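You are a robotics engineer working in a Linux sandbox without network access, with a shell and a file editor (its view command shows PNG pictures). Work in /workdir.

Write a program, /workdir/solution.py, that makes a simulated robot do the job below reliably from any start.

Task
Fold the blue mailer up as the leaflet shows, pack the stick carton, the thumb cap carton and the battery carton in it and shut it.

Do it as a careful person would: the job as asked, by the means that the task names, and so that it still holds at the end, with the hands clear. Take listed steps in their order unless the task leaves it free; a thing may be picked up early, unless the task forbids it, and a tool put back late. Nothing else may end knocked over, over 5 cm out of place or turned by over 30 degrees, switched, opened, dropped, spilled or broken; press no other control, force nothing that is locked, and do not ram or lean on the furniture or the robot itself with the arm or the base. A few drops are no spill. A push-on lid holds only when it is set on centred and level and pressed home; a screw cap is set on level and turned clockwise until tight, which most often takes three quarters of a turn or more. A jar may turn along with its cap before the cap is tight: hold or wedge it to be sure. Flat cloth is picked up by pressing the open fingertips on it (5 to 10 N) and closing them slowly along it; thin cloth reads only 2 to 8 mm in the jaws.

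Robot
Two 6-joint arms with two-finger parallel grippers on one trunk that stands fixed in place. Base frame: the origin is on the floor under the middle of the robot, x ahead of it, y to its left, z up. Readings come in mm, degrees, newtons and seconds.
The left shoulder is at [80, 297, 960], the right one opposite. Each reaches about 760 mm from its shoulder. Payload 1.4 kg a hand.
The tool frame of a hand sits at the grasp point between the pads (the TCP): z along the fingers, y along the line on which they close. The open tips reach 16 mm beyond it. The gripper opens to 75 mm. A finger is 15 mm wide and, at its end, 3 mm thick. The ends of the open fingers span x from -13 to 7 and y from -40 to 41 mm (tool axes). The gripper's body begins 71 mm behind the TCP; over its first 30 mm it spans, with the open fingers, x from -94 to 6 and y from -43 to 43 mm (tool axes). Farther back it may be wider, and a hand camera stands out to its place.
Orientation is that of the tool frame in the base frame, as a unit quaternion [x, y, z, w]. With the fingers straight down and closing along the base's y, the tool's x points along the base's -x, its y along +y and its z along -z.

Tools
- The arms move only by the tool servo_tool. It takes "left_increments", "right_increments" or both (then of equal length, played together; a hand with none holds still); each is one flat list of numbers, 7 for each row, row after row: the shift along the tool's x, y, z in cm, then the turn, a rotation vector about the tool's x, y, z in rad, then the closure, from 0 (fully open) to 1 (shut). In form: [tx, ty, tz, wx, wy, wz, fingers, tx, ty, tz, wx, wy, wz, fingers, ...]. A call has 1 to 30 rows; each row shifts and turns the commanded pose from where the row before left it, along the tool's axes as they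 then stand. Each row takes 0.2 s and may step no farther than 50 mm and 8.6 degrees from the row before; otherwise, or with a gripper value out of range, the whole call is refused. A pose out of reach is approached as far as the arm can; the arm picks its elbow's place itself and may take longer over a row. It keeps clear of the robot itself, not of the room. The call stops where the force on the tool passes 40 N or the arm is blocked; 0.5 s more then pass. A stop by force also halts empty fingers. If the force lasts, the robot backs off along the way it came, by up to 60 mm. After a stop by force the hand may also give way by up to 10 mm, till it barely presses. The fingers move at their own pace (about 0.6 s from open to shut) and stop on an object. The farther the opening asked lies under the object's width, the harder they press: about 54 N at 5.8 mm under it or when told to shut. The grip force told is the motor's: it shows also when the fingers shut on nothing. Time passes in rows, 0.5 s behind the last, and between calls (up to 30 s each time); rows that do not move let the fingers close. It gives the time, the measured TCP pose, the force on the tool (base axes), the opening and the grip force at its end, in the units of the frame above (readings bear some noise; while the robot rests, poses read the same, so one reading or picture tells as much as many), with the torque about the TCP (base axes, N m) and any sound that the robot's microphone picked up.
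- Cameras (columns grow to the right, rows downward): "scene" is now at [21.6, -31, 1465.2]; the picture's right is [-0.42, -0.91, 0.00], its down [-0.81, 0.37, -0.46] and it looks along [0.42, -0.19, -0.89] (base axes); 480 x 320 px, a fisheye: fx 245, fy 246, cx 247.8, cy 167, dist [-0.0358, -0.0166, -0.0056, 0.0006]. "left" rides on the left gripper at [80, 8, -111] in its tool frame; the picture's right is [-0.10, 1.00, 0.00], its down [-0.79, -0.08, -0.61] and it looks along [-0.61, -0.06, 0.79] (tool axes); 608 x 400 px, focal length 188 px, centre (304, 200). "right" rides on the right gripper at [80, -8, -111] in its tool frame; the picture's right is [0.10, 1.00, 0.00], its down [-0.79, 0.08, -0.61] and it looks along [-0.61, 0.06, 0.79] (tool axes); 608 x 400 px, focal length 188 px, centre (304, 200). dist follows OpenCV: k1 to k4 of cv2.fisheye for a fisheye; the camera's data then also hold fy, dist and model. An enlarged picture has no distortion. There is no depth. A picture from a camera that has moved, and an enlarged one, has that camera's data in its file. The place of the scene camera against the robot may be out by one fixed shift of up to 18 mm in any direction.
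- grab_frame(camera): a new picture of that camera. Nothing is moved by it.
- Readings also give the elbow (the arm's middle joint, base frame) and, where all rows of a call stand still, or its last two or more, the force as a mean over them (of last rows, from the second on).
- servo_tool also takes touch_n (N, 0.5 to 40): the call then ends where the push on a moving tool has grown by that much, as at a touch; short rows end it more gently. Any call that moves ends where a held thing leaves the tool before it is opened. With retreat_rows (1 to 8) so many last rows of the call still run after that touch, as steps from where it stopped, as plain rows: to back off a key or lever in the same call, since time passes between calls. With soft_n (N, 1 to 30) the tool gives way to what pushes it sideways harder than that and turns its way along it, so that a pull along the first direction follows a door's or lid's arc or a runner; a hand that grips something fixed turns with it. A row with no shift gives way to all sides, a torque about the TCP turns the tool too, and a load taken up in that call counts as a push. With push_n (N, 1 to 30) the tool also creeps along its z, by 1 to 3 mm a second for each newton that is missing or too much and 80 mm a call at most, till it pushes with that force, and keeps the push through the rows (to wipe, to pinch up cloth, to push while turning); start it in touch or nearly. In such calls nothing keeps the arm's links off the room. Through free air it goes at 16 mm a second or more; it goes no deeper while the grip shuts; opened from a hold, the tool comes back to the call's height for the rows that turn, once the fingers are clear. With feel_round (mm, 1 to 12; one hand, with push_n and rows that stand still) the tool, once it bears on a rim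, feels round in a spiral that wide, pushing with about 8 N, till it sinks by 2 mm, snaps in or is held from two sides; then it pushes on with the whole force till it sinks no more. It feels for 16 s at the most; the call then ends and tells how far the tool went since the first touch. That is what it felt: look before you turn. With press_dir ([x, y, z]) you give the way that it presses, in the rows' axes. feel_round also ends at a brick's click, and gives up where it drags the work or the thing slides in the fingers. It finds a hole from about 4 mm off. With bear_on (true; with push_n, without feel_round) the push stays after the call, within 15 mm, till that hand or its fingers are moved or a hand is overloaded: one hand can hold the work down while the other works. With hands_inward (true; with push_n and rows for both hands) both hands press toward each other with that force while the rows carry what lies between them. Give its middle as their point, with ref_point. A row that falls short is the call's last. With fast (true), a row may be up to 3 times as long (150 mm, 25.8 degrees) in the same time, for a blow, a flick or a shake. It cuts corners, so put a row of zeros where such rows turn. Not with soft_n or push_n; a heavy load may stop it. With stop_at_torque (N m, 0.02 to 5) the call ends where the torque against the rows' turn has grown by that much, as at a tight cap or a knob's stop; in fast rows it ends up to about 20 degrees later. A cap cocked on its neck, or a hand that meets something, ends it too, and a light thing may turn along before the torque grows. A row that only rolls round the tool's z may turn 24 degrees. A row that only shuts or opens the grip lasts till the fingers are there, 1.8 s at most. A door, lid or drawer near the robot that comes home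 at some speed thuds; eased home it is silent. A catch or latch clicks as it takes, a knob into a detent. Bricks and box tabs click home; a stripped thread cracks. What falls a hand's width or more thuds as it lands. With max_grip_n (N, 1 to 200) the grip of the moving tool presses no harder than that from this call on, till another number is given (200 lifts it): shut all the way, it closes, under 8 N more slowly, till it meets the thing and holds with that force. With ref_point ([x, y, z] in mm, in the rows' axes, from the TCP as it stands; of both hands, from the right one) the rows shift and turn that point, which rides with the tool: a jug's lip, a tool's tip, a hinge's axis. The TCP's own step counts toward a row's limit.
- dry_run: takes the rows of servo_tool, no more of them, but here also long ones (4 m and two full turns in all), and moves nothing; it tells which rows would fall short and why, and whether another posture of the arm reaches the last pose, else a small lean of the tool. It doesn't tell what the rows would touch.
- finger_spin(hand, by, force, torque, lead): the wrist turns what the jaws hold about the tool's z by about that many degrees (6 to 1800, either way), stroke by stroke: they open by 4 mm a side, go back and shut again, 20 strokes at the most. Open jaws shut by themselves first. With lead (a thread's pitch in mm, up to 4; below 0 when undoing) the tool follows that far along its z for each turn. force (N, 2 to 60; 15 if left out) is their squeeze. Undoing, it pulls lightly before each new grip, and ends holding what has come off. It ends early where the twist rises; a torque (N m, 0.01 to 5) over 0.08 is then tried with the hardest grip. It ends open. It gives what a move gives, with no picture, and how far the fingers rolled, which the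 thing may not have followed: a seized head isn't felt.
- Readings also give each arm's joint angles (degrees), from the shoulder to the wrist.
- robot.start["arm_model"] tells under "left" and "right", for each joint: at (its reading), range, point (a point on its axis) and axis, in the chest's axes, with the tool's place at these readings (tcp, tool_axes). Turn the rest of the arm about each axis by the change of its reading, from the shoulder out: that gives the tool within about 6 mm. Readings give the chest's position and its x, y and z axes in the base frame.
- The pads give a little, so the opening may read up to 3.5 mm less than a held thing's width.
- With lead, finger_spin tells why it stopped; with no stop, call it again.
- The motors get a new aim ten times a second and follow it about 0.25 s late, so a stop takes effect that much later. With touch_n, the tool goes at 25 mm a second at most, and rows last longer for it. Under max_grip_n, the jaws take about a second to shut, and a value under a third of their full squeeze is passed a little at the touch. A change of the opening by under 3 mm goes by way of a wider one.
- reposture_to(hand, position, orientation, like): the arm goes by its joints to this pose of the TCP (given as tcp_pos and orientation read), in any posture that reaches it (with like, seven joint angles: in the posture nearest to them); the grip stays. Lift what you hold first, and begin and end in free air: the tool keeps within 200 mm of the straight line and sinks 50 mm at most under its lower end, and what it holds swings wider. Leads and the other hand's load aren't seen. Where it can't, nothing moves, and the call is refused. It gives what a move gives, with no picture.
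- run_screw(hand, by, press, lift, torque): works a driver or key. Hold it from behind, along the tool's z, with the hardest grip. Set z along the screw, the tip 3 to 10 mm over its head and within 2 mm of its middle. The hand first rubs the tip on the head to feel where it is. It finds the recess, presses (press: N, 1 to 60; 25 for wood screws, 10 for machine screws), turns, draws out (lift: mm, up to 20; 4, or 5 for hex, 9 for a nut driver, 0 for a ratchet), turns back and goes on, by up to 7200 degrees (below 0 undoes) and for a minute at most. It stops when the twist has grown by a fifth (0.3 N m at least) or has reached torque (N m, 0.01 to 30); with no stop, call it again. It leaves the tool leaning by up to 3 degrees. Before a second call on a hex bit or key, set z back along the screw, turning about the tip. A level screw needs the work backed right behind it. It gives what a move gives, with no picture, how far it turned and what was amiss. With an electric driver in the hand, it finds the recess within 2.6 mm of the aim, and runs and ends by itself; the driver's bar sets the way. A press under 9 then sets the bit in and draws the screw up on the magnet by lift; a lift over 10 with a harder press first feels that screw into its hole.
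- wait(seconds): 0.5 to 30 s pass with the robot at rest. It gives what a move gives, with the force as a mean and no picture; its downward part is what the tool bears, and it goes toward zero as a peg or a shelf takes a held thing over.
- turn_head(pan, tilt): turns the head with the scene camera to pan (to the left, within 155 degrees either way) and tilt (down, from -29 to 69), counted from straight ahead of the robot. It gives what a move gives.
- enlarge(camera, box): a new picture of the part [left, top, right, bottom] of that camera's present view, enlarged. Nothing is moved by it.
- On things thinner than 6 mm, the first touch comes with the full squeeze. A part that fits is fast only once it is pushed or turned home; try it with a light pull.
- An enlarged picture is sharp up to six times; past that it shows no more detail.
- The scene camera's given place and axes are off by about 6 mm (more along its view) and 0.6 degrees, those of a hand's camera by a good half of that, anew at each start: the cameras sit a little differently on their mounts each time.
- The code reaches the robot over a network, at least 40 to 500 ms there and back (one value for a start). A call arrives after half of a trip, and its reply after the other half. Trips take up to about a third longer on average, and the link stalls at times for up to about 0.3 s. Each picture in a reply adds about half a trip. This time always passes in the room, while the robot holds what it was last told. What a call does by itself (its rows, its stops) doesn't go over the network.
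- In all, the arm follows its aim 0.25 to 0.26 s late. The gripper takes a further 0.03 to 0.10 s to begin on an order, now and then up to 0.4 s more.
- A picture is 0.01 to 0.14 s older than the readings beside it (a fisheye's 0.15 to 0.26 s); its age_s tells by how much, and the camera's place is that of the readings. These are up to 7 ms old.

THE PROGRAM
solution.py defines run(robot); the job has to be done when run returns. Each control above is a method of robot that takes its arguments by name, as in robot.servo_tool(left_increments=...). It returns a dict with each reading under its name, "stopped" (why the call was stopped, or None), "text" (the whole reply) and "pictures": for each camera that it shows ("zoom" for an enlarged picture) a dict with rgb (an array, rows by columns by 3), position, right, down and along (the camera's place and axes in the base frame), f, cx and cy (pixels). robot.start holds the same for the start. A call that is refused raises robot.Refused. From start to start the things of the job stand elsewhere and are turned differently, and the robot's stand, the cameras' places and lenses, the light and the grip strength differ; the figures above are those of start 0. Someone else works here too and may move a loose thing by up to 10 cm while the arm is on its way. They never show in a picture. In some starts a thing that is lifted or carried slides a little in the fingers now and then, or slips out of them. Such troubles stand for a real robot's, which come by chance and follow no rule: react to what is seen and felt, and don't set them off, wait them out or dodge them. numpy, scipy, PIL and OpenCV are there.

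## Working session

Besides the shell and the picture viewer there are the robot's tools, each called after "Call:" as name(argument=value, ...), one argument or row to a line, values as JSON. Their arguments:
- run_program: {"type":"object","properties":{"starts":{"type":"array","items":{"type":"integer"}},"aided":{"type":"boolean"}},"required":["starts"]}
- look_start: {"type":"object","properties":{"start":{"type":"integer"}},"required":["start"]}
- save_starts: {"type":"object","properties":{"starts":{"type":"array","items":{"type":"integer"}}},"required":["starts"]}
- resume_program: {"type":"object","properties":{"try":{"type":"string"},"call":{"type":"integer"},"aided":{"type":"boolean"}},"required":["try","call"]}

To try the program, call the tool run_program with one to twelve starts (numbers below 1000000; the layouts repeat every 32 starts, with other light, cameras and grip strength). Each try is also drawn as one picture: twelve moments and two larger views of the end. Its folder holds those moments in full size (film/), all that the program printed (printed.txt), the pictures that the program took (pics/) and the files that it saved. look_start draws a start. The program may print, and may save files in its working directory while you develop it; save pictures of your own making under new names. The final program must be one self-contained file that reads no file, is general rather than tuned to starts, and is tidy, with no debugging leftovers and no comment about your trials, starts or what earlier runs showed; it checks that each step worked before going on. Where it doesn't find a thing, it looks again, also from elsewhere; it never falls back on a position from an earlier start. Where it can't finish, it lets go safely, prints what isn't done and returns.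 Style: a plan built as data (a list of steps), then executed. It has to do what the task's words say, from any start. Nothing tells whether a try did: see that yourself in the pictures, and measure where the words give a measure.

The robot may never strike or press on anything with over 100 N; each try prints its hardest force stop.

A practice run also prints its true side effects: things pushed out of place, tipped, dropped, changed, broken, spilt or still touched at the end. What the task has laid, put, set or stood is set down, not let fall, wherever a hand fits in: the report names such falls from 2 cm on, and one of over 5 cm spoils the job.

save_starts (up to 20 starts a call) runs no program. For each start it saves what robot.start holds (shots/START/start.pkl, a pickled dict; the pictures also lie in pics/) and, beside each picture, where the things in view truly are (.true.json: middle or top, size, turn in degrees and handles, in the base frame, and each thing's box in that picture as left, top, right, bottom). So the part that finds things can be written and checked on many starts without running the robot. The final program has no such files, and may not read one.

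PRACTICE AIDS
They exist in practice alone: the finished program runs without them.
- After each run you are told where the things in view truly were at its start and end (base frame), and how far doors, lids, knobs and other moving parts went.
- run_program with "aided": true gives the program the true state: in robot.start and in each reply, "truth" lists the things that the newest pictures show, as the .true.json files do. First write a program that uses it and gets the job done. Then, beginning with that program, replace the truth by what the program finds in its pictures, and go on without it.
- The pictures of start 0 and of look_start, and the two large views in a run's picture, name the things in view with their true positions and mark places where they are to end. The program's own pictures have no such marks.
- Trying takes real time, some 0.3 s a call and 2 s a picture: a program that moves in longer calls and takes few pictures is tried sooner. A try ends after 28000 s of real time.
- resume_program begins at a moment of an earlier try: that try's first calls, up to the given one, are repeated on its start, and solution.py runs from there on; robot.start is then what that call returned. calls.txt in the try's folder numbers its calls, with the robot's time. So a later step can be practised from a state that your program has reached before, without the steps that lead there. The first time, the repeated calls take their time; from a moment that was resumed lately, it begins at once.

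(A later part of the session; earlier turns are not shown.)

```bash
cd /workdir && ls && wc -l src/* && cat mk.sh && cat lay.txt
```

```text
__pycache__
cal.pkl
dev
dryb.pkl
f.png
fake.py
keep
last.sh
lay.txt
m.png
mk.sh
mont.py
old
pics
rect.png
rect_raw.png
runs
shots
solution.py
src
start0
x
zs.sh
  104 src/dbg.py
  153 src/p0_geom.py
  203 src/p1_arm.py
  352 src/p2_vision.py
   44 src/p3_calib.py
  192 src/p4_job.py
  293 src/p5_flat.py
  385 src/p6_fold.py
   98 src/p7_plan.py
 1824 total
#!/bin/bash
# mk.sh "LOUD=2;STOP=6" [run_dir_glob step]...
cd /workdir; cat src/p[0-9]* src/dbg.py > solution.py; echo "$1" >> solution.py
[ -n "$X" ] && cat $X >> solution.py
shift
if [ -n "$1" ]; then python3 - "$@" <<'P'
import sys,base64,pickle,glob,zlib,io
class Any:
    def __init__(s,*a,**k): pass
class U(pickle.Unpickler):
    def persistent_load(s,p): return None
    def find_class(s,m,n): return Any if m=='solmod' else super().find_class(m,n)
S=[]
for g,n in zip(sys.argv[1::2],sys.argv[2::2]):
  for d in sorted(glob.glob(f'runs/{g}*' if '_' not in g else f'runs/{g}')):
    try: b=open(f'{d}/st_{n}.pkl','rb').read()
    except OSError: continue
    S.append(base64.b64encode(b)); print('resume',d,'call',U(io.BytesIO(zlib.decompress(b))).load()[1])
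open('solution.py','a').write(f"\nSTATE={S!r}\n")
P
fi
python3 -m py_compile solution.py
 0 tab x274..870 y-248..566 M(409,176,-29) s(423,-62)r434 t(695,-47)r684 b(540,-68)r533
 1 tab x232..718 y-164..604 M(354,169,1) s(537,-88)r522 t(358,-127)r345 b(449,-27)r475
 2 tab x322..930 y-278..454 M(444,132,18) s(403,-184)r362 t(689,-179)r641 b(508,-178)r464
 3 tab x230..742 y-238..560 M(429,134,5) s(584,-113)r556 t(436,-159)r402 b(299,-177)r269
 4 tab x336..934 y-192..618 M(454,231,14) s(505,-78)r497 t(641,-45)r634 b(654,36)r682
 5 tab x276..852 y-232..582 M(400,146,8) s(622,-54)r613 t(446,-167)r408 b(380,-129)r363
 6 tab x246..746 y-230..592 M(380,134,-1) s(285,-150)r270 t(395,-153)r366 b(471,-156)r435
 7 tab x282..846 y-198..602 M(468,223,-5) s(353,-16)r408 t(478,-85)r470 b(350,-105)r349
 8 tab x232..804 y-180..636 M(392,200,15) s(519,-66)r515 t(406,-134)r384 b(323,-88)r338
 9 tab x324..926 y-192..622 M(460,208,12) s(478,-94)r466 t(622,16)r645 b(579,-106)r554
10 tab x280..810 y-112..648 M(397,264,26) s(379,35)r463 t(607,49)r649 b(585,-53)r580
11 tab x282..948 y-336..564 M(407,59,7) s(381,-243)r326 t(583,-174)r538 b(354,-139)r335
12 tab x282..794 y-230..574 M(430,195,-23) s(386,-99)r383 t(559,-161)r518 b(500,-63)r500
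13 tab x274..884 y-180..642 M(452,245,-25) s(478,10)r520 t(450,-126)r427 b(645,-27)r646
14 tab x278..894 y-240..546 M(451,189,-33) s(427,-62)r437 t(353,-97)r356 b(432,-161)r397
15 tab x280..876 y-236..450 M(458,152,-15) s(353,-136)r336 t(496,-109)r476 b(601,-137)r565
16 tab x344..948 y-294..506 M(449,59,28) s(658,-178)r610 t(534,-217)r481 b(453,-211)r403
17 tab x330..924 y-132..648 M(455,277,7) s(624,29)r653 t(682,-84)r658 b(593,-79)r577
18 tab x372..948 y-118..648 M(490,212,14) s(467,-56)r475 t(732,42)r754 b(740,-56)r722
19 tab x238..948 y-352..586 M(413,85,175) s(335,-257)r278 t(460,-231)r406 b(562,-211)r510
20 tab x246..752 y-166..564 M(371,124,13) s(353,-146)r331 t(280,-86)r307 b(537,-58)r535
21 tab x184..778 y-198..608 M(283,149,2) s(270,-143)r262 t(556,-120)r528 b(453,-123)r431
22 tab x204..928 y-268..648 M(283,29,13) s(381,-243)r326 t(538,-124)r509 b(522,-219)r469
23 tab x342..948 y-284..506 M(428,58,-4) s(598,-206)r546 t(719,-97)r690 b(499,-183)r454
24 tab x320..922 y-286..356 M(421,73,4) s(550,-221)r496 t(675,-197)r624 b(584,-152)r544
25 tab x306..924 y-230..596 M(384,150,4) s(513,-55)r515 t(320,-68)r348 b(527,-133)r496
26 tab x246..822 y-226..592 M(402,146,30) s(298,-127)r294 t(564,-124)r534 b(399,-92)r398
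27 tab x284..756 y-124..648 M(427,248,-19) s(460,25)r515 t(567,18)r598 b(610,-68)r597
28 tab x216..948 y-332..606 M(379,-10,-27) s(379,-297)r319 t(402,-218)r352 b(288,-263)r231
29 tab x196..796 y-264..564 M(348,96,12) s(420,-203)r373 t(547,-184)r501 b(276,-207)r235
30 tab x294..892 y-140..648 M(437,244,-9) s(326,-33)r377 t(558,-14)r574 b(427,-78)r429
31 tab x180..758 y-182..644 M(361,218,-28) s(321,-131)r311 t(407,-24)r443 b(492,-64)r492
```

```bash
cd /workdir && cat src/p0_geom.py src/p1_arm.py
```

```text
import itertools
import re

import cv2
import numpy as np
from scipy.optimize import least_squares
from scipy.spatial.transform import Rotation

HANDS = {"left": 1, "right": -1}
X, Y, Z = np.eye(3)


class Failed(Exception):
    """A step that could not be done."""


# ---------------------------------------------------------------- geometry

def vec(*values):
    return np.hstack(values).astype(float)


def unit(v):
    v = np.asarray(v, float)
    return v / np.linalg.norm(v)


def turn(rotvec):
    """Rotation matrix of a rotation vector in degrees."""
    return cv2.Rodrigues(np.radians(np.asarray(rotvec, float)))[0]


def turn_of(R):
    """Rotation vector, in degrees, of a rotation matrix."""
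    return np.degrees(Rotation.from_matrix(R).as_rotvec())


def cos(deg):
    return np.cos(np.radians(deg))


def sin(deg):
    return np.sin(np.radians(deg))


def heading(v):
    return np.degrees(np.arctan2(v[1], v[0]))


def wrap(deg, period=360):
    return (deg + period / 2) % period - period / 2


def lean(azimuth, tilt):
    """The downward direction, leant by tilt so that it points toward azimuth."""
    return vec(sin(tilt) * cos(azimuth), sin(tilt) * sin(azimuth), -cos(tilt))


def tool_axes(z, x):
    """Tool axes with the fingers along z and the camera's side toward x."""
    z = unit(z)
    y = unit(np.cross(z, x))
    return np.column_stack([np.cross(y, z), y, z])


class Frame:
    """A rigid placement: origin p and axes R."""

    def __init__(self, p=(0, 0, 0), R=np.eye(3)):
        self.p, self.R = np.array(p, float), np.array(R, float)

    def __call__(self, points):
        return np.asarray(points, float) @ self.R.T + self.p

    def __matmul__(self, other):
        return Frame(self(other.p), self.R @ other.R)

    def inverse(self):
        return Frame(-self.R.T @ self.p, self.R.T)

    def toward(self, other, share):
        return Frame(self.p + share * (other.p - self.p), self.R @ turn(share * turn_of(self.R.T @ other.R)))


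def level_frame(x, y, z, yaw):
    return Frame((x, y, z), turn(Z * yaw))


# -------------------------------------------------------------- kinematics

WRIST_TO_TCP = vec(44, 0, 166.3)
TIP = vec(0, 0, 16)
OPENING = 75.0


def shoulder(hand):
    return vec(60, 300 * HANDS[hand], 960)


def chain(hand, q):
    """Tool frame, joint points and joint axes at the angles q."""
    s = HANDS[hand]
    links = (((0, 0, 0), -s * Z, 0), ((20, 0, 0), Y, 0), ((0, 0, 264), Y, 0),
             ((-60, 0, 245), Y, 0), ((0, 0, 74), -s * X, 90), ((0, 0, 0), -s * Z, 0))
    p, R, points, axes = shoulder(hand), np.eye(3), [], []
    for angle, (link, axis, zero) in zip(q, links):
        p = p + R @ link
        points.append(p)
        axes.append(R @ axis)
        R = R @ turn(axis * (angle - zero))
    return Frame(p + R @ WRIST_TO_TCP, R), np.array(points), np.array(axes)


def solve_joints(hand, tool):
    """Joint angles for a tool frame, and how far (degrees) they stay from their limits."""
    s = HANDS[hand]
    wrist = tool(-WRIST_TO_TCP) - shoulder(hand)
    yaw = heading(wrist)
    M = turn(-Z * yaw) @ tool.R
    pitch = wrap(np.degrees(np.arctan2(M[0, 2], M[2, 2])) - 120) + 120
    side = -np.degrees(np.arcsin(np.clip(M[1, 2], -1, 1)))
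    roll = np.degrees(np.arctan2(M[1, 0], M[1, 1]))
    r, z = np.hypot(*wrist[:2]) - 20 - 74 * sin(pitch), wrist[2] - 74 * cos(pitch)
    upper, fore, span = 264.0, 252.24, np.hypot(r, z)
    bend = np.arccos(np.clip((span ** 2 - upper ** 2 - fore ** 2) / (2 * upper * fore), -1, 1))
    lift = np.degrees(np.arctan2(r, z) - np.arctan2(fore * np.sin(bend), upper + fore * np.cos(bend)))
    elbow = np.degrees(bend) + 13.76
    q = vec(-s * yaw, lift, elbow, pitch - lift - elbow, 90 - s * side, -s * roll)
    margin = min(88 - abs(q[3]), 88 - abs(side), 118 - abs(roll), 175 - elbow, (upper + fore - span) / 2)
    return q, margin


HAND_POINTS = np.array([(0, 0, 10), (88, 0, -124), (-70, 0, -85), (-44, 0, -130), (-20, 45, -65), (-20, -45, -65),
                        -WRIST_TO_TCP])
HAND_RADII = vec(0, 3, 24, 15, 0, 0, 15)


def chest_clearance(tool):
    """How far (mm) the hand stays from the robot's chest."""
    points = tool(HAND_POINTS)
    return (np.hypot(np.maximum(points[:, 0] - 135, 0), np.maximum(points[:, 2] - 875, 0)) - 42 - HAND_RADII).min()


def joint_torques(points, axes, at, force):
    return np.cross(axes, at - points) @ force / 1000


def gravity_torques(tool, points, axes):
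    masses = ((1.5, points[1:3].mean(0), 2), (1.0, points[2:4].mean(0), 3), (0.45, points[3], 3),
              (0.4, points[4], 4), (0.7, tool((-40, 0, -95)), 6))
    return sum(joint_torques(points, axes, at, -9.81 * kg * Z) * (np.arange(6) < n) for kg, at, n in masses)


# -------------------------------------------------------------------- arms

STIFFNESS = np.radians([80, 80, 80, 15, 10, 10])
TRAIL = vec(0.22, 0.75, 0.45, 0.33, 0.45, 0.38)
SAG = vec(0, 0.1, 0.1, 0.45, 0.15, 0)


class Aim:
    """A waypoint: a tool frame, the opening and the force that the fingertips are to give."""

    def __init__(self, tool, opening=0.0, force=(0, 0, 0), touch=TIP, step=None):
        self.tool, self.opening, self.force = tool, float(opening), np.array(force, float)
        self.touch, self.step = np.array(touch, float), step

    def slowly(self, step=4):
        return Aim(self.tool, self.opening, self.force, self.touch, step)

    def toward(self, other, share):
        return Aim(self.tool.toward(other.tool, share), self.opening + share * (other.opening - self.opening),
                   self.force + share * (other.force - self.force), self.touch + share * (other.touch - self.touch))

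    def shifted(self, shift, force=(0, 0, 0)):
        return Aim(Frame(self.tool.p + shift, self.tool.R), self.opening, force, self.touch)

    def opened(self, opening):
        return Aim(self.tool, opening, self.force, self.touch)


class Arm:
    """One arm: what it reads, what it was told, and how both differ from where it truly is."""

    def __init__(self, hand, reply):
        self.hand = hand
        self.errors, self.sightings = np.zeros(18), []
        self.read(reply)
        self.settle()

    def read(self, reply):
        self.reading = Frame(reply[self.hand + "_tcp_pos"],
                             Rotation.from_quat(reply[self.hand + "_orientation"]).as_matrix())
        self.opening = reply[self.hand + "_grip_width"]
        self.force = vec(reply[self.hand + "_wrist_force"])

    def settle(self):
        """Take the measured pose as the commanded one, as the robot does after a stop."""
        self.command = self.reading
        self.aim = Aim(self.tool, getattr(self, "aim", self).opening)
        self.joints = solve_joints(self.hand, self.reading)[0]
        self.slack = np.zeros(6)

    def base_error(self, errors):
        pivot = shoulder(self.hand)
        return Frame(pivot + errors[:3], turn(errors[3:6])) @ Frame(-pivot)

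    def true_tool(self, reading, errors):
        q = solve_joints(self.hand, reading)[0]
        q = q + errors[6:12] + SAG * gravity_torques(*chain(self.hand, q))
        return self.base_error(errors) @ chain(self.hand, q)[0]

    def mount_error(self, errors):
        return Frame(errors[12:15], turn(errors[15:18]))

    @property
    def tool(self):
        return self.true_tool(self.reading, self.errors)

    def camera_error(self):
        return self.tool @ self.mount_error(self.errors) @ self.reading.inverse()

    def joints_for(self, tool):
        q, margin = solve_joints(self.hand, self.base_error(self.errors).inverse() @ tool)
        return q - self.errors[6:12] - SAG * gravity_torques(*chain(self.hand, q)), margin

    def margin(self, aims):
        room = []
        for aim in aims:
            q, margin = self.joints_for(aim.tool)
            tool = chain(self.hand, q)[0]
            room.append(min(solve_joints(self.hand, tool)[1], chest_clearance(tool)) if margin > 0 else margin)
        return min(room)

    def swing(self, aim):
        """Waypoints to an aim along a straight line of the joints."""
        start, end = (solve_joints(self.hand, a.tool)[0] for a in (self.aim, aim))
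        count = int(np.abs(end - start).max() / 6) + 1
        return [Aim(chain(self.hand, start + (end - start) * i / count)[0], aim.opening, step=45)
                for i in range(1, count)] + [aim]

    def path(self, aims, usual):
        """The waypoints filled in so that no step is longer than step mm or 6 degrees."""
        filled, last = [], self.aim
        for aim in aims:
            step = aim.step or usual
            length = max(np.linalg.norm(aim.tool.p - last.tool.p) / step,
                         np.linalg.norm(turn_of(last.tool.R.T @ aim.tool.R)) / (step / 5.5 if step > 33 else min(6, step / 3)),
                         np.linalg.norm(aim.force - last.force) / 5)
            count = max(1, int(np.ceil(length - 1e-6)))
            filled += [last.toward(aim, (i + 1) / count) for i in range(count)]
            last = aim
        return filled

    def rows_to(self, aim):
        """Servo rows to one waypoint, leading the joints by their friction and by the wanted force."""
        q = self.joints_for(aim.tool)[0]
        tool, points, axes = chain(self.hand, q)
        self.slack = np.clip(self.slack + 2 * (q - self.joints), -TRAIL, TRAIL)
        lead = joint_torques(points, axes, tool(aim.touch), aim.force) / STIFFNESS
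        goal = chain(self.hand, q + self.slack + lead)[0]
        size = max(np.linalg.norm(goal.p - self.command.p) / 48,
                   np.linalg.norm(turn_of(self.command.R.T @ goal.R)) / 8.4)
        count, start, rows = max(1, int(np.ceil(size))), self.command, []
        for i in range(count):
            following = start.toward(goal, (i + 1) / count)
            step = self.command.inverse() @ following
            rows.append([*step.p / 10, *np.radians(turn_of(step.R)), np.clip(1 - aim.opening / OPENING, 0, 1)])
            self.command = following
        self.aim, self.joints = aim, q
        return rows


class Body:
    """The robot with both arms and its cameras."""

    def __init__(self, robot):
        self.robot = robot
        self.arms = {hand: Arm(hand, robot.start) for hand in HANDS}
        self.head_error = Frame()
        self.gains = {camera: np.ones(3) for camera in ("scene", *HANDS)}
        self.reply, self.wide, self.clicks = robot.start, None, 0

    def note(self, reply):
        self.reply = reply
        self.clicks += "heard: click" in reply["text"]
        for arm in self.arms.values():
            arm.read(reply)

    def wait(self, seconds):
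        self.note(self.robot.wait(seconds=seconds))

    def move(self, ways, step=30, grip=None):
        """Play lists of waypoints together, one list for each hand named."""
        paths = {hand: self.arms[hand].path(aims, step) for hand, aims in ways.items()}
        for _ in range(6):
            aims = {hand: arm.aim for hand, arm in self.arms.items()}
            reached = self.play(paths, grip)
            if reached is None:
                return
            for arm in self.arms.values():
                arm.settle()
            if "left the tool" not in (self.reply["stopped"] or ""):
                break
            paths = {hand: paths[hand][reached:] or paths[hand][-1:] if hand in paths else [aims[hand]]
                     for hand in HANDS}
        raise Failed(self.reply["stopped"] or "a pose was out of reach")

    def play(self, paths, grip):
        """Send the rows of these paths; the number of the waypoint at which the robot stopped, if it did."""
        rows, owners = {hand: [] for hand in paths}, []
        for i in range(max(map(len, paths.values()))):
            for hand, path in paths.items():
                rows[hand] += self.arms[hand].rows_to(path[min(i, len(path) - 1)])
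            owners += [i] * (max(map(len, rows.values())) - len(owners))
            for played in rows.values():
                played += [[0] * 6 + played[-1][6:]] * (len(owners) - len(played))
        for first in range(0, len(owners), 30):
            self.note(self.robot.servo_tool(**({"max_grip_n": grip} if grip else {}), **{
                hand + "_increments": [float(v) for row in played[first:first + 30] for v in row]
                for hand, played in rows.items()}))
            if self.reply["stopped"] or "out of reach" in self.reply["text"]:
                row = re.search(r"row (\d+)", self.reply["stopped"] or self.reply["text"])
                return owners[min(first + int(row[1]) - 1, len(owners) - 1)] if row else 0
        return None

    def picture(self, camera):
        error = self.head_error if camera == "scene" else self.arms[camera].camera_error()
        return View(self.robot.grab_frame(camera=camera)["pictures"][camera], error, self.gains[camera])

    def balanced_picture(self, camera):
        """A picture of the blank, after which this camera's colours are balanced."""
        view = self.picture(camera)
        gain = view.card_gain()
        self.gains[camera] = self.gains[camera] * gain
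        view.balance(gain)
        return view

    def face(self, pan, tilt):
        self.note(self.robot.turn_head(pan=pan, tilt=tilt))
        self.wide = self.balanced_picture("scene")

    def close_up(self, point, radius):
        """An enlarged picture from the head of what lies within radius of a point."""
        middle = self.wide.project(point)
        half = self.wide.f * radius / np.linalg.norm(point - self.wide.frame.p)
        height, width = self.wide.rgb.shape[:2]
        box = np.clip(vec(middle - half, middle + half), 0, (width, height) * 2)
        data = self.robot.enlarge(camera="scene", box=[int(v) for v in box])["pictures"]["zoom"]
        return View(data, self.head_error, self.gains["scene"])

    def correct_head(self, change):
        self.head_error = change @ self.head_error
        self.wide.frame = change @ self.wide.frame
```

```bash
cd /workdir && cat src/p2_vision.py src/p3_calib.py
```

```text
# ------------------------------------------------------ the mailer's shape

BOARD = 3.0
MIRROR = np.diag([-1.0, 1, 1])
SIDES = {"right": 1, "left": -1}


def hinge(point, axis, angle):
    return Frame(point, turn(axis * angle)) @ Frame(-vec(point))


class Panel:
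    """One piece of the blank between creases. The mailer's axes: x to the right, y toward the lid, z up."""

    def __init__(self, parent, outline):
        """The outline runs from one end of the crease round to the other, with the card on its left."""
        self.parent, self.outline = parent, np.array(outline, np.float32)
        self.pivot = vec(outline[0], BOARD / 2)
        self.axis = unit(vec(outline[-1], BOARD / 2) - self.pivot) * -1
        self.low = self.outline.min(0) - 2
        self.mask = np.zeros(np.int32(self.outline.max(0) - self.low + 4)[::-1], np.uint8)
        cv2.fillPoly(self.mask, [np.int32(np.round(self.outline - self.low))], 1)

    def covers(self, points):
        cells = np.clip(np.round(points[..., :2] - self.low), 0, np.array(self.mask.shape[::-1]) - 1).astype(int)
        return self.mask[cells[..., 1], cells[..., 0]] > 0

    def find_cut_edges(self, others):
        """Points along the edges that join no other panel, each with its outward direction and its length."""
        found = []
        for a, b in zip(self.outline, np.roll(self.outline, -1, 0)):
            length = np.linalg.norm(b - a)
            count, out = int(np.ceil(length / 4)), vec((b - a)[1], (a - b)[0], 0) / length
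            for point in (vec(a + (b - a) * (i + 0.5) / count, BOARD / 2) for i in range(count)):
                if not any(other.covers(point + 0.9 * out) for other in others):
                    found.append(vec(point, out * length / count))
        self.edge, self.out = np.split(np.reshape(found, (-1, 6)), 2, axis=1)


def mailer_panels():
    def mirrored(half):
        return [(-x, y) for x, y in half[::-1]]

    ear = [(85, 54.5), (128, 54.5), (132, 58), (132, 104), (107, 118.5), (85, 120)]
    front = [(0.1, -111.5), (7.4, -114.6), (10.5, -122.3), (85, -122.3), (85, -51.5)]
    tuck = [(72, 221.9)] + [(50 + 22 * cos(a), 263.7 + 22 * sin(a)) for a in np.linspace(0, 90, 5)]
    shapes = {"base": (None, [(88.2, -51.5), (88.2, 51.5), (-88.2, 51.5), (-88.2, -51.5)]),
              "front": ("base", mirrored(front) + front),
              "back": ("base", [(85, 51.5), (85, 122.3), (-85, 122.3), (-85, 51.5)]),
              "lid": ("back", [(76.7, 122.3), (76.7, 221.9), (-76.7, 221.9), (-76.7, 122.3)]),
              "tuck": ("lid", tuck + mirrored(tuck))}
    sided = {"front ear": ("front", [(x, -y) for x, y in ear[::-1]]), "back ear": ("back", ear),
             "wall": ("base", [(88.2, -53), (159.3, -53), (159.3, 53), (88.2, 53)]),
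             "top": ("wall", [(159.3, -48.5), (166.1, -48.3), (166.1, 48.3), (159.3, 48.5)]),
             "inner": ("top", [(166.1, -48.3), (235, -45.5), (235, 45.5), (166.1, 48.3)]),
             "wing": ("lid", [(76.7, 124.5), (88, 125.5), (100, 130), (112, 137.5), (125, 149.5), (138.5, 166),
                              (138.5, 192.5), (76.7, 214)])}
    for hand, side in SIDES.items():
        for name, (parent, outline) in sided.items():
            shapes[f"{hand} {name}"] = (f"{hand} {parent}" if parent in sided else parent,
                                        outline if side > 0 else mirrored(outline))
    panels = {name: Panel(*shape) for name, shape in shapes.items()}
    for panel in panels.values():
        panel.find_cut_edges([other for other in panels.values() if other is not panel])
    return panels


PANELS = mailer_panels()


def panel_frames(box, angles):
    """Where each panel lies, as a placement of the flat blank."""
    frames = {}
    for name, panel in PANELS.items():
        frames[name] = frames[panel.parent] @ hinge(panel.pivot, panel.axis, angles[name]) if panel.parent else box
    return frames


# ------------------------------------------------------------------ vision

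CARD_COLOUR = vec(60, 87, 118)


class View:
    """A picture with its camera, its colours balanced so that the mailer's card has its usual blue."""

    def __init__(self, data, error, gain):
        self.f, self.scale = data["f"], vec(data["f"], data.get("fy", data["f"]))
        self.centre = vec(data["cx"], data["cy"])
        self.dist = data["dist"] if data.get("model") == "fisheye" else None
        axes = Rotation.from_matrix(np.column_stack([data["right"], data["down"], data["along"]])).as_matrix()
        self.frame = error @ Frame(data["position"], axes)
        self.rgb = cv2.GaussianBlur(data["rgb"].astype(np.float32), (0, 0), 0.7)
        self.balance(gain)

    def balance(self, gain):
        self.rgb *= gain
        self.blue = self.contrast(2, 0)

    def contrast(self, first, second):
        a, b = self.rgb[..., first], self.rgb[..., second]
        return (a - b) / (a + b + 25)

    def project(self, points):
        c = (np.asarray(points, float) - self.frame.p) @ self.frame.R
        if self.dist is None:
            gain = 1 / np.maximum(c[..., 2:], 1e-3)
        else:
            r = np.linalg.norm(c[..., :2], axis=-1, keepdims=True) + 1e-9
            angle = np.arctan2(r, c[..., 2:])
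            gain = angle * np.polyval([*self.dist[::-1], 1], angle ** 2) / r
        return self.centre + self.scale * gain * c[..., :2]

    def sample(self, image, points):
        pixels = np.atleast_3d(self.project(points).T).T
        grid = (np.clip(pixels, -1e4, 1e4) - 0.5).astype(np.float32)
        return cv2.remap(image, grid[..., 0], grid[..., 1], cv2.INTER_LINEAR).reshape(points.shape[:-1] + image.shape[2:])

    def fill(self, canvas, points):
        cv2.fillPoly(canvas, [np.int32((np.clip(self.project(points), -1e4, 1e4) - 0.5) * 16)], 1, shift=4)

    def card_gain(self):
        """The colour gains that would give the blue card in this picture its usual colour."""
        card = self.rgb[self.blue > 0.15]
        return CARD_COLOUR / np.median(card, 0) if len(card) > 300 else np.ones(3)

    def robot(self):
        """The wide grey patches of the picture."""
        grey = np.uint8((self.blue > -0.2) & (self.blue < 0.11) & (self.contrast(1, 0) < 0.11))
        return cv2.dilate(cv2.morphologyEx(grey, cv2.MORPH_OPEN, np.ones((7, 7))), np.ones((5, 5))) > 0

    def wood(self):
        return (self.blue < -0.2) & (self.contrast(0, 1) < 0.21) & (self.contrast(0, 1) > 0) & (self.rgb[..., 0] > 80)

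    def carton(self, colour):
        if colour == "orange":
            return self.contrast(0, 1) > 0.23
        if colour == "green":
            return (self.contrast(1, 0) > 0.1) & (self.contrast(1, 2) > 0.06)
        return (np.abs(self.blue) < 0.15) & (self.rgb.min(2) > 120)

    def card(self):
        """From 1 on blue card to -1 off it, and 0 where the robot hides the view."""
        blue = np.minimum(self.blue - 0.13, 2 * self.contrast(2, 1) - 0.05)
        return np.clip(blue / 0.1, -1, 1) * ~self.robot()


def climb(score, start, steps, rounds=4):
    """The best values near start, found by steps along each in turn that are halved from round to round."""
    best, top, steps = vec(start), score(vec(start)), np.diag(vec(steps))
    for _ in range(rounds):
        for _ in range(8):
            before = top
            for step in steps:
                for trial in (best + step, best - step):
                    value = score(trial)
                    if value > top:
                        best, top = trial, value
                        break
            if top == before:
                break
        steps = steps / 2
    return best, top


def draw_mailer(view, frames, shape):
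    """The blue faces that the camera sees, as a mask; and the cut edges that it sees, with their areas in pixels."""
    canvas, points, areas, owners = np.zeros(shape, np.float32), [], [], []
    eyes = {name: frame.inverse()(view.frame.p) for name, frame in frames.items()}
    for name, panel in PANELS.items():
        height = np.full((len(panel.outline), 1), BOARD * (eyes[name][2] > 0))
        view.fill(canvas, frames[name](np.hstack([panel.outline, height])))
        sight = eyes[name] - panel.edge
        points.append(frames[name](panel.edge))
        areas.append(BOARD * view.f ** 2 * (sight * panel.out).sum(1) / np.linalg.norm(sight, axis=1) ** 3)
        owners += [name] * len(sight)
    points, areas, owners = np.vstack(points), np.concatenate(areas), np.array(owners)
    points, areas, owners = points[areas > 0], areas[areas > 0], owners[areas > 0]
    for name, panel in PANELS.items():
        local = frames[name].inverse()(points)
        share = (BOARD / 2 - local[:, 2]) / (eyes[name][2] - local[:, 2] + 1e-9)
        crossing = local + share[:, None] * (eyes[name] - local)
        areas = areas * ~((share > 0.002) & (share < 1) & panel.covers(crossing) & (owners != name))
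    return canvas, points, areas


def mailer_match(view, card, box, angles):
    """How many more blue pixels than others the mailer's faces cover, were it so placed and folded."""
    canvas, points, areas = draw_mailer(view, panel_frames(box, angles), card.shape)
    return float(np.vdot(canvas, card) - areas @ (view.sample(canvas, points) * view.sample(card, points)))


def fit_mailer(view, box, angles, doubts):
    """Fit the mailer's place and the angles named in doubts (each with its range) to a picture."""
    card, names = view.card().astype(np.float32), list(doubts)

    def state(values):
        return box @ level_frame(*values[:2], 0, values[2]), {**angles, **dict(zip(names, values[3:]))}

    def score(values):
        return mailer_match(view, card, *state(values)) - 0.5 * np.abs(values - expected).sum()

    expected = vec(0, 0, 0, [angles[name] for name in names])
    best = expected
    for steps in (vec(8, 8, 3, [8] * len(names)), vec(2, 2, 0.8, [3] * len(names))):
        best, _ = climb(score, best, steps, 2)
        for i, name in enumerate(names):
            best = max([best] + [vec(best[:3 + i], angle, best[4 + i:]) for angle in np.arange(*doubts[name], 3)],
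                       key=score)
    box, angles = state(climb(score, best, vec(1, 1, 0.4, [1.5] * len(names)), 2)[0])
    canvas = draw_mailer(view, panel_frames(box, angles), card.shape)[0]
    near = cv2.dilate(canvas, np.ones((41, 41)))
    wrong = cv2.morphologyEx(np.uint8(near * card * (1 - 2 * canvas) > 0.5), cv2.MORPH_OPEN, np.ones((6, 6)))
    return box, angles, wrong.sum() * (np.linalg.norm(box.p - view.frame.p) / view.f) ** 2


def find_edges(view, points, normals, reach):
    """For each model point: its pixel, the outward direction, how far off blue meets wood, and if it does."""
    pixels = view.project(points)
    along = view.project(points + 0.5 * np.cross(Z, normals)) - pixels
    out = along[:, ::-1] * (1, -1) / (np.linalg.norm(along, axis=1, keepdims=True) + 1e-9)
    out *= np.sign(((view.project(points + 0.5 * normals) - pixels) * out).sum(1, keepdims=True))
    steps = np.arange(-reach - 3, reach + 3.01, 0.5)
    grid = (np.clip(pixels[:, None] + out[:, None] * steps[:, None], -1e4, 1e4) - 0.5).astype(np.float32)
    blue = cv2.remap(view.blue, grid[..., 0], grid[..., 1], cv2.INTER_LINEAR)
    drop = (blue[:, 4:-8] - blue[:, 8:-4]) * (blue[:, :-12] > 0.12) * (blue[:, 12:] < -0.05)
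    drop *= 1 - 0.5 * (steps[6:-6] / reach) ** 2
    best = np.clip(drop.argmax(1), 1, drop.shape[1] - 2)
    before, peak, after = (drop[np.arange(len(best)), best + i] for i in (-1, 0, 1))
    fine = 0.25 * (before - after) / np.minimum(before - 2 * peak + after, -1e-3) * (before > 0) * (after > 0)
    ahead = (points - view.frame.p) @ view.frame.R[:, 2] > 20
    return pixels, out, steps[6:-6][best] + np.clip(fine, -0.5, 0.5), (peak > 0.1) & ahead


def fit_flat(view, blank, reaches=(45, 45, 30, 20, 12, 8, 5, 4, 3, 3)):
    """Lay the flat blank's outline on a picture: its frame, the fit's information and the edge points met."""
    points = np.vstack([panel.edge for panel in PANELS.values()])
    normals = np.vstack([panel.out for panel in PANELS.values()])
    normals /= np.linalg.norm(normals, axis=1, keepdims=True)
    free = ~np.any([panel.covers(points + 4 * normals) for panel in PANELS.values()], axis=0)
    points, normals = points[free] + Z * BOARD / 2, normals[free]
    for reach in reaches:
        placed = blank(points)
        pixels, out, miss, found = find_edges(view, placed, normals @ blank.R.T, reach)
        if found.sum() < 20:
            return blank, np.zeros((6, 6)), 0
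        moves = [axis for axis in np.eye(3)] + [np.cross(axis, placed - blank.p) / 100 for axis in np.eye(3)]
        J = np.column_stack([((view.project(placed + 0.1 * m) - pixels) * out).sum(1) * 10 for m in moves])
        change = np.zeros(6)
        for _ in range(6):
            weight = found / (1 + ((miss - J @ change) / max(0.5, reach / 6)) ** 2)
            information = (J.T * weight) @ J
            change = np.linalg.solve(information + np.eye(6) * 0.003 * reach, (J.T * weight) @ miss)
        blank = Frame(blank.p + change[:3], turn(np.degrees(change[3:] / 100)) @ blank.R)
    return blank, information, int((found & (np.abs(miss - J @ change) < 1)).sum())


class Table:
    """The table top as a map seen from above, in square cells."""

    CELL, CORNER, SHAPE = 4, vec(100, -500), (225, 300)

    def __init__(self, height):
        self.height = height
        cells = np.moveaxis(np.indices(self.SHAPE), 0, -1)
        self.points = np.dstack([self.CORNER + self.CELL * cells, np.full(self.SHAPE, height)])
        self.top, self.front, self.right = None, None, None

    def seen(self, view, mask, above=0):
        return view.sample(mask.astype(np.float32), self.points + above * Z)

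    def fill(self, canvas, points):
        cv2.fillPoly(canvas, [np.int32((points[:, :2] - self.CORNER)[:, ::-1] / self.CELL * 16)], 1, shift=4)

    def sample(self, canvas, points):
        cells = np.clip(np.round((points[:, :2] - self.CORNER) / self.CELL), 0, np.array(self.SHAPE) - 1).astype(int)
        return canvas[cells[:, 0], cells[:, 1]]

    def under_blank(self, blanks):
        canvas = np.zeros(self.SHAPE, np.uint8)
        for blank in blanks:
            for panel in PANELS.values():
                self.fill(canvas, blank(np.pad(panel.outline, ((0, 0), (0, 1)))))
        return canvas

    def find_blank(self, view):
        """Roughly where the flat blank lies, or None."""
        weights, pad = self.seen(view, view.card()), 80
        middle = self.points[pad, pad]
        padded, found = np.pad(weights, pad), []
        for yaw in range(-180, 180, 4):
            shape = self.under_blank([level_frame(*middle, yaw)])[:2 * pad + 1, :2 * pad + 1].astype(np.float32)
            _, best, _, (column, row) = cv2.minMaxLoc(cv2.matchTemplate(padded, shape, cv2.TM_CCORR))
            found.append((best / shape.sum(), yaw, row, column))
        share, yaw, row, column = max(found)
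        return level_frame(*self.points[row, column], yaw) if share > 0.5 else None

    def measure(self, view):
        """Find the free table top and its front and right edges."""
        wood = cv2.morphologyEx(np.uint8(self.seen(view, view.wood()) > 0.5), cv2.MORPH_OPEN, np.ones((3, 3)))
        _, labels, stats, _ = cv2.connectedComponentsWithStats(wood)
        rows, columns = np.nonzero(wood * (stats[labels, cv2.CC_STAT_AREA] > 600))
        if len(rows) < 2000:
            raise Failed("the table is not in sight")
        self.front = self.points[np.argmax(np.bincount(rows) > 20), 0, 0]
        self.right = self.points[0, np.argmax(np.bincount(columns) > 20), 1]
        self.top = np.zeros(self.SHAPE, np.uint8)
        for column in set(columns):
            self.top[rows.min():rows[columns == column].max() + 1, column] = 1

    def find_carton(self, view, carton):
        """Roughly where a carton lies: a spot of its colour with table or mailer round it; or None."""
        def mean(image, width):
            return cv2.blur(image, (width // self.CELL,) * 2)

        colour = self.seen(view, view.carton(carton.colour), carton.size[2])
        ground = self.seen(view, view.wood() | (view.blue > 0.15))
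        score = (mean(colour, 36) - 2 * mean(colour, 108)) * (mean(ground, 108) > 0.25) * self.top
        _, best, _, (column, row) = cv2.minMaxLoc(score)
        return self.points[row, column] if best > 0.15 else None


class Carton:
    """One of the cartons to be packed; its frame has x along its length and lies under its middle."""

    def __init__(self, name, colour, size):
        self.name, self.colour, self.size, self.frame = name, colour, vec(size), None

    def corners(self, frame):
        return frame(self.size * [(x, y, z) for x in (-0.5, 0.5) for y in (-0.5, 0.5) for z in (0, 1)])

    def outline(self, grown):
        return (self.size / 2 + vec(grown, 0)) * [(-1, -1, 0), (1, -1, 0), (1, 1, 0), (-1, 1, 0)]

    def footprint(self, grown):
        return (self.size / 2 + vec(grown, 0)) * [(x, y, 0) for x in (-1, -0.5, 0, 0.5, 1) for y in (-1, 0, 1)]

    def fit(self, view, near):
        """Find the carton in a picture, about a point under it; its frame, or None if it is not there."""
        own = cv2.morphologyEx(np.uint8(view.carton(self.colour)), cv2.MORPH_CLOSE, np.ones((7, 7))) > 0
        weights = np.where(own, 1, -1.0 * (view.wood() | (view.blue > 0.15))).astype(np.float32)

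        def mask(values):
            canvas = np.zeros(own.shape, np.float32)
            pixels = (view.project(self.corners(level_frame(*values[:2], near[2], values[2]))) - 0.5) * 16
            return cv2.fillConvexPoly(canvas, cv2.convexHull(np.int32(np.clip(pixels, -1e5, 1e5))), 1, shift=4)

        best, top = max((climb(lambda values: np.vdot(mask(values), weights), (*near[:2], yaw), (10, 10, 12), 5)
                         for yaw in (0, 45, 90, 135)), key=lambda found: found[1])
        return level_frame(*best[:2], near[2], best[2]) if top > 0.45 * mask(best).sum() > 0 else None


# ------------------------------------------------------------- calibration

ERROR_SPREAD = np.repeat([15, 1.2, 2.5, 2.5, 3.5, 0.35], 3)
OUTLOOKS = ((0, 0, 10), (-80, 90, 35), (80, -90, 35), (0, 0, 45), (-80, -90, 20), (0, 180, 15), (80, 90, 20))


def calibrate(arm):
    """Fit the arm's errors to where its camera saw the blank from several poses."""
    def misses(errors):
        terms = [errors / ERROR_SPREAD]
        for blank, reading, seen, root in arm.sightings:
            expected = arm.true_tool(reading, errors) @ arm.mount_error(errors) @ seen
            terms.append(root @ vec(expected.p - blank.p, np.radians(turn_of(expected.R @ blank.R.T)) * 100))
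        return np.concatenate(terms)
    arm.errors = least_squares(misses, arm.errors, x_scale=ERROR_SPREAD, loss="soft_l1", f_scale=2).x
    arm.aim = Aim(arm.true_tool(chain(arm.hand, arm.joints)[0], arm.errors), arm.aim.opening)


def sight_blank(body, arm, blank):
    """Note where the hand's camera sees the blank, and how surely, and calibrate the arm anew."""
    seen, information, count = fit_flat(body.balanced_picture(arm.hand), blank)
    if count < 85:
        return
    lever = np.eye(6)
    lever[:3, 3:] = np.cross(np.eye(3), blank.p - arm.tool.p).T / 100
    spread = np.linalg.inv(information / 2.5 + 1e-6 * np.eye(6)) + lever @ np.diag([0.25] * 3 + [0.06] * 3) @ lever.T
    arm.sightings.append((blank, arm.reading, arm.reading.inverse() @ arm.camera_error().inverse() @ seen,
                          np.linalg.cholesky(np.linalg.inv(spread)).T))
    calibrate(arm)


def outlook(arm, blank, roll, azimuth, tilt):
    """A pose over the blank with this roll and lean, as near its middle as the arm reaches; or None."""
    side = HANDS[arm.hand]
    for back in np.arange(0, 0.6, 0.06):
        place = blank((0, 20, 90))
        place[:2] += back * (shoulder(arm.hand) - place)[:2]
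        out = heading(place - shoulder(arm.hand))
        aim = Aim(Frame(place, tool_axes(lean(out + side * azimuth, tilt), turn(Z * (out + side * roll)) @ -X)))
        if arm.margin([aim]) > 6:
            return aim
    return None
```

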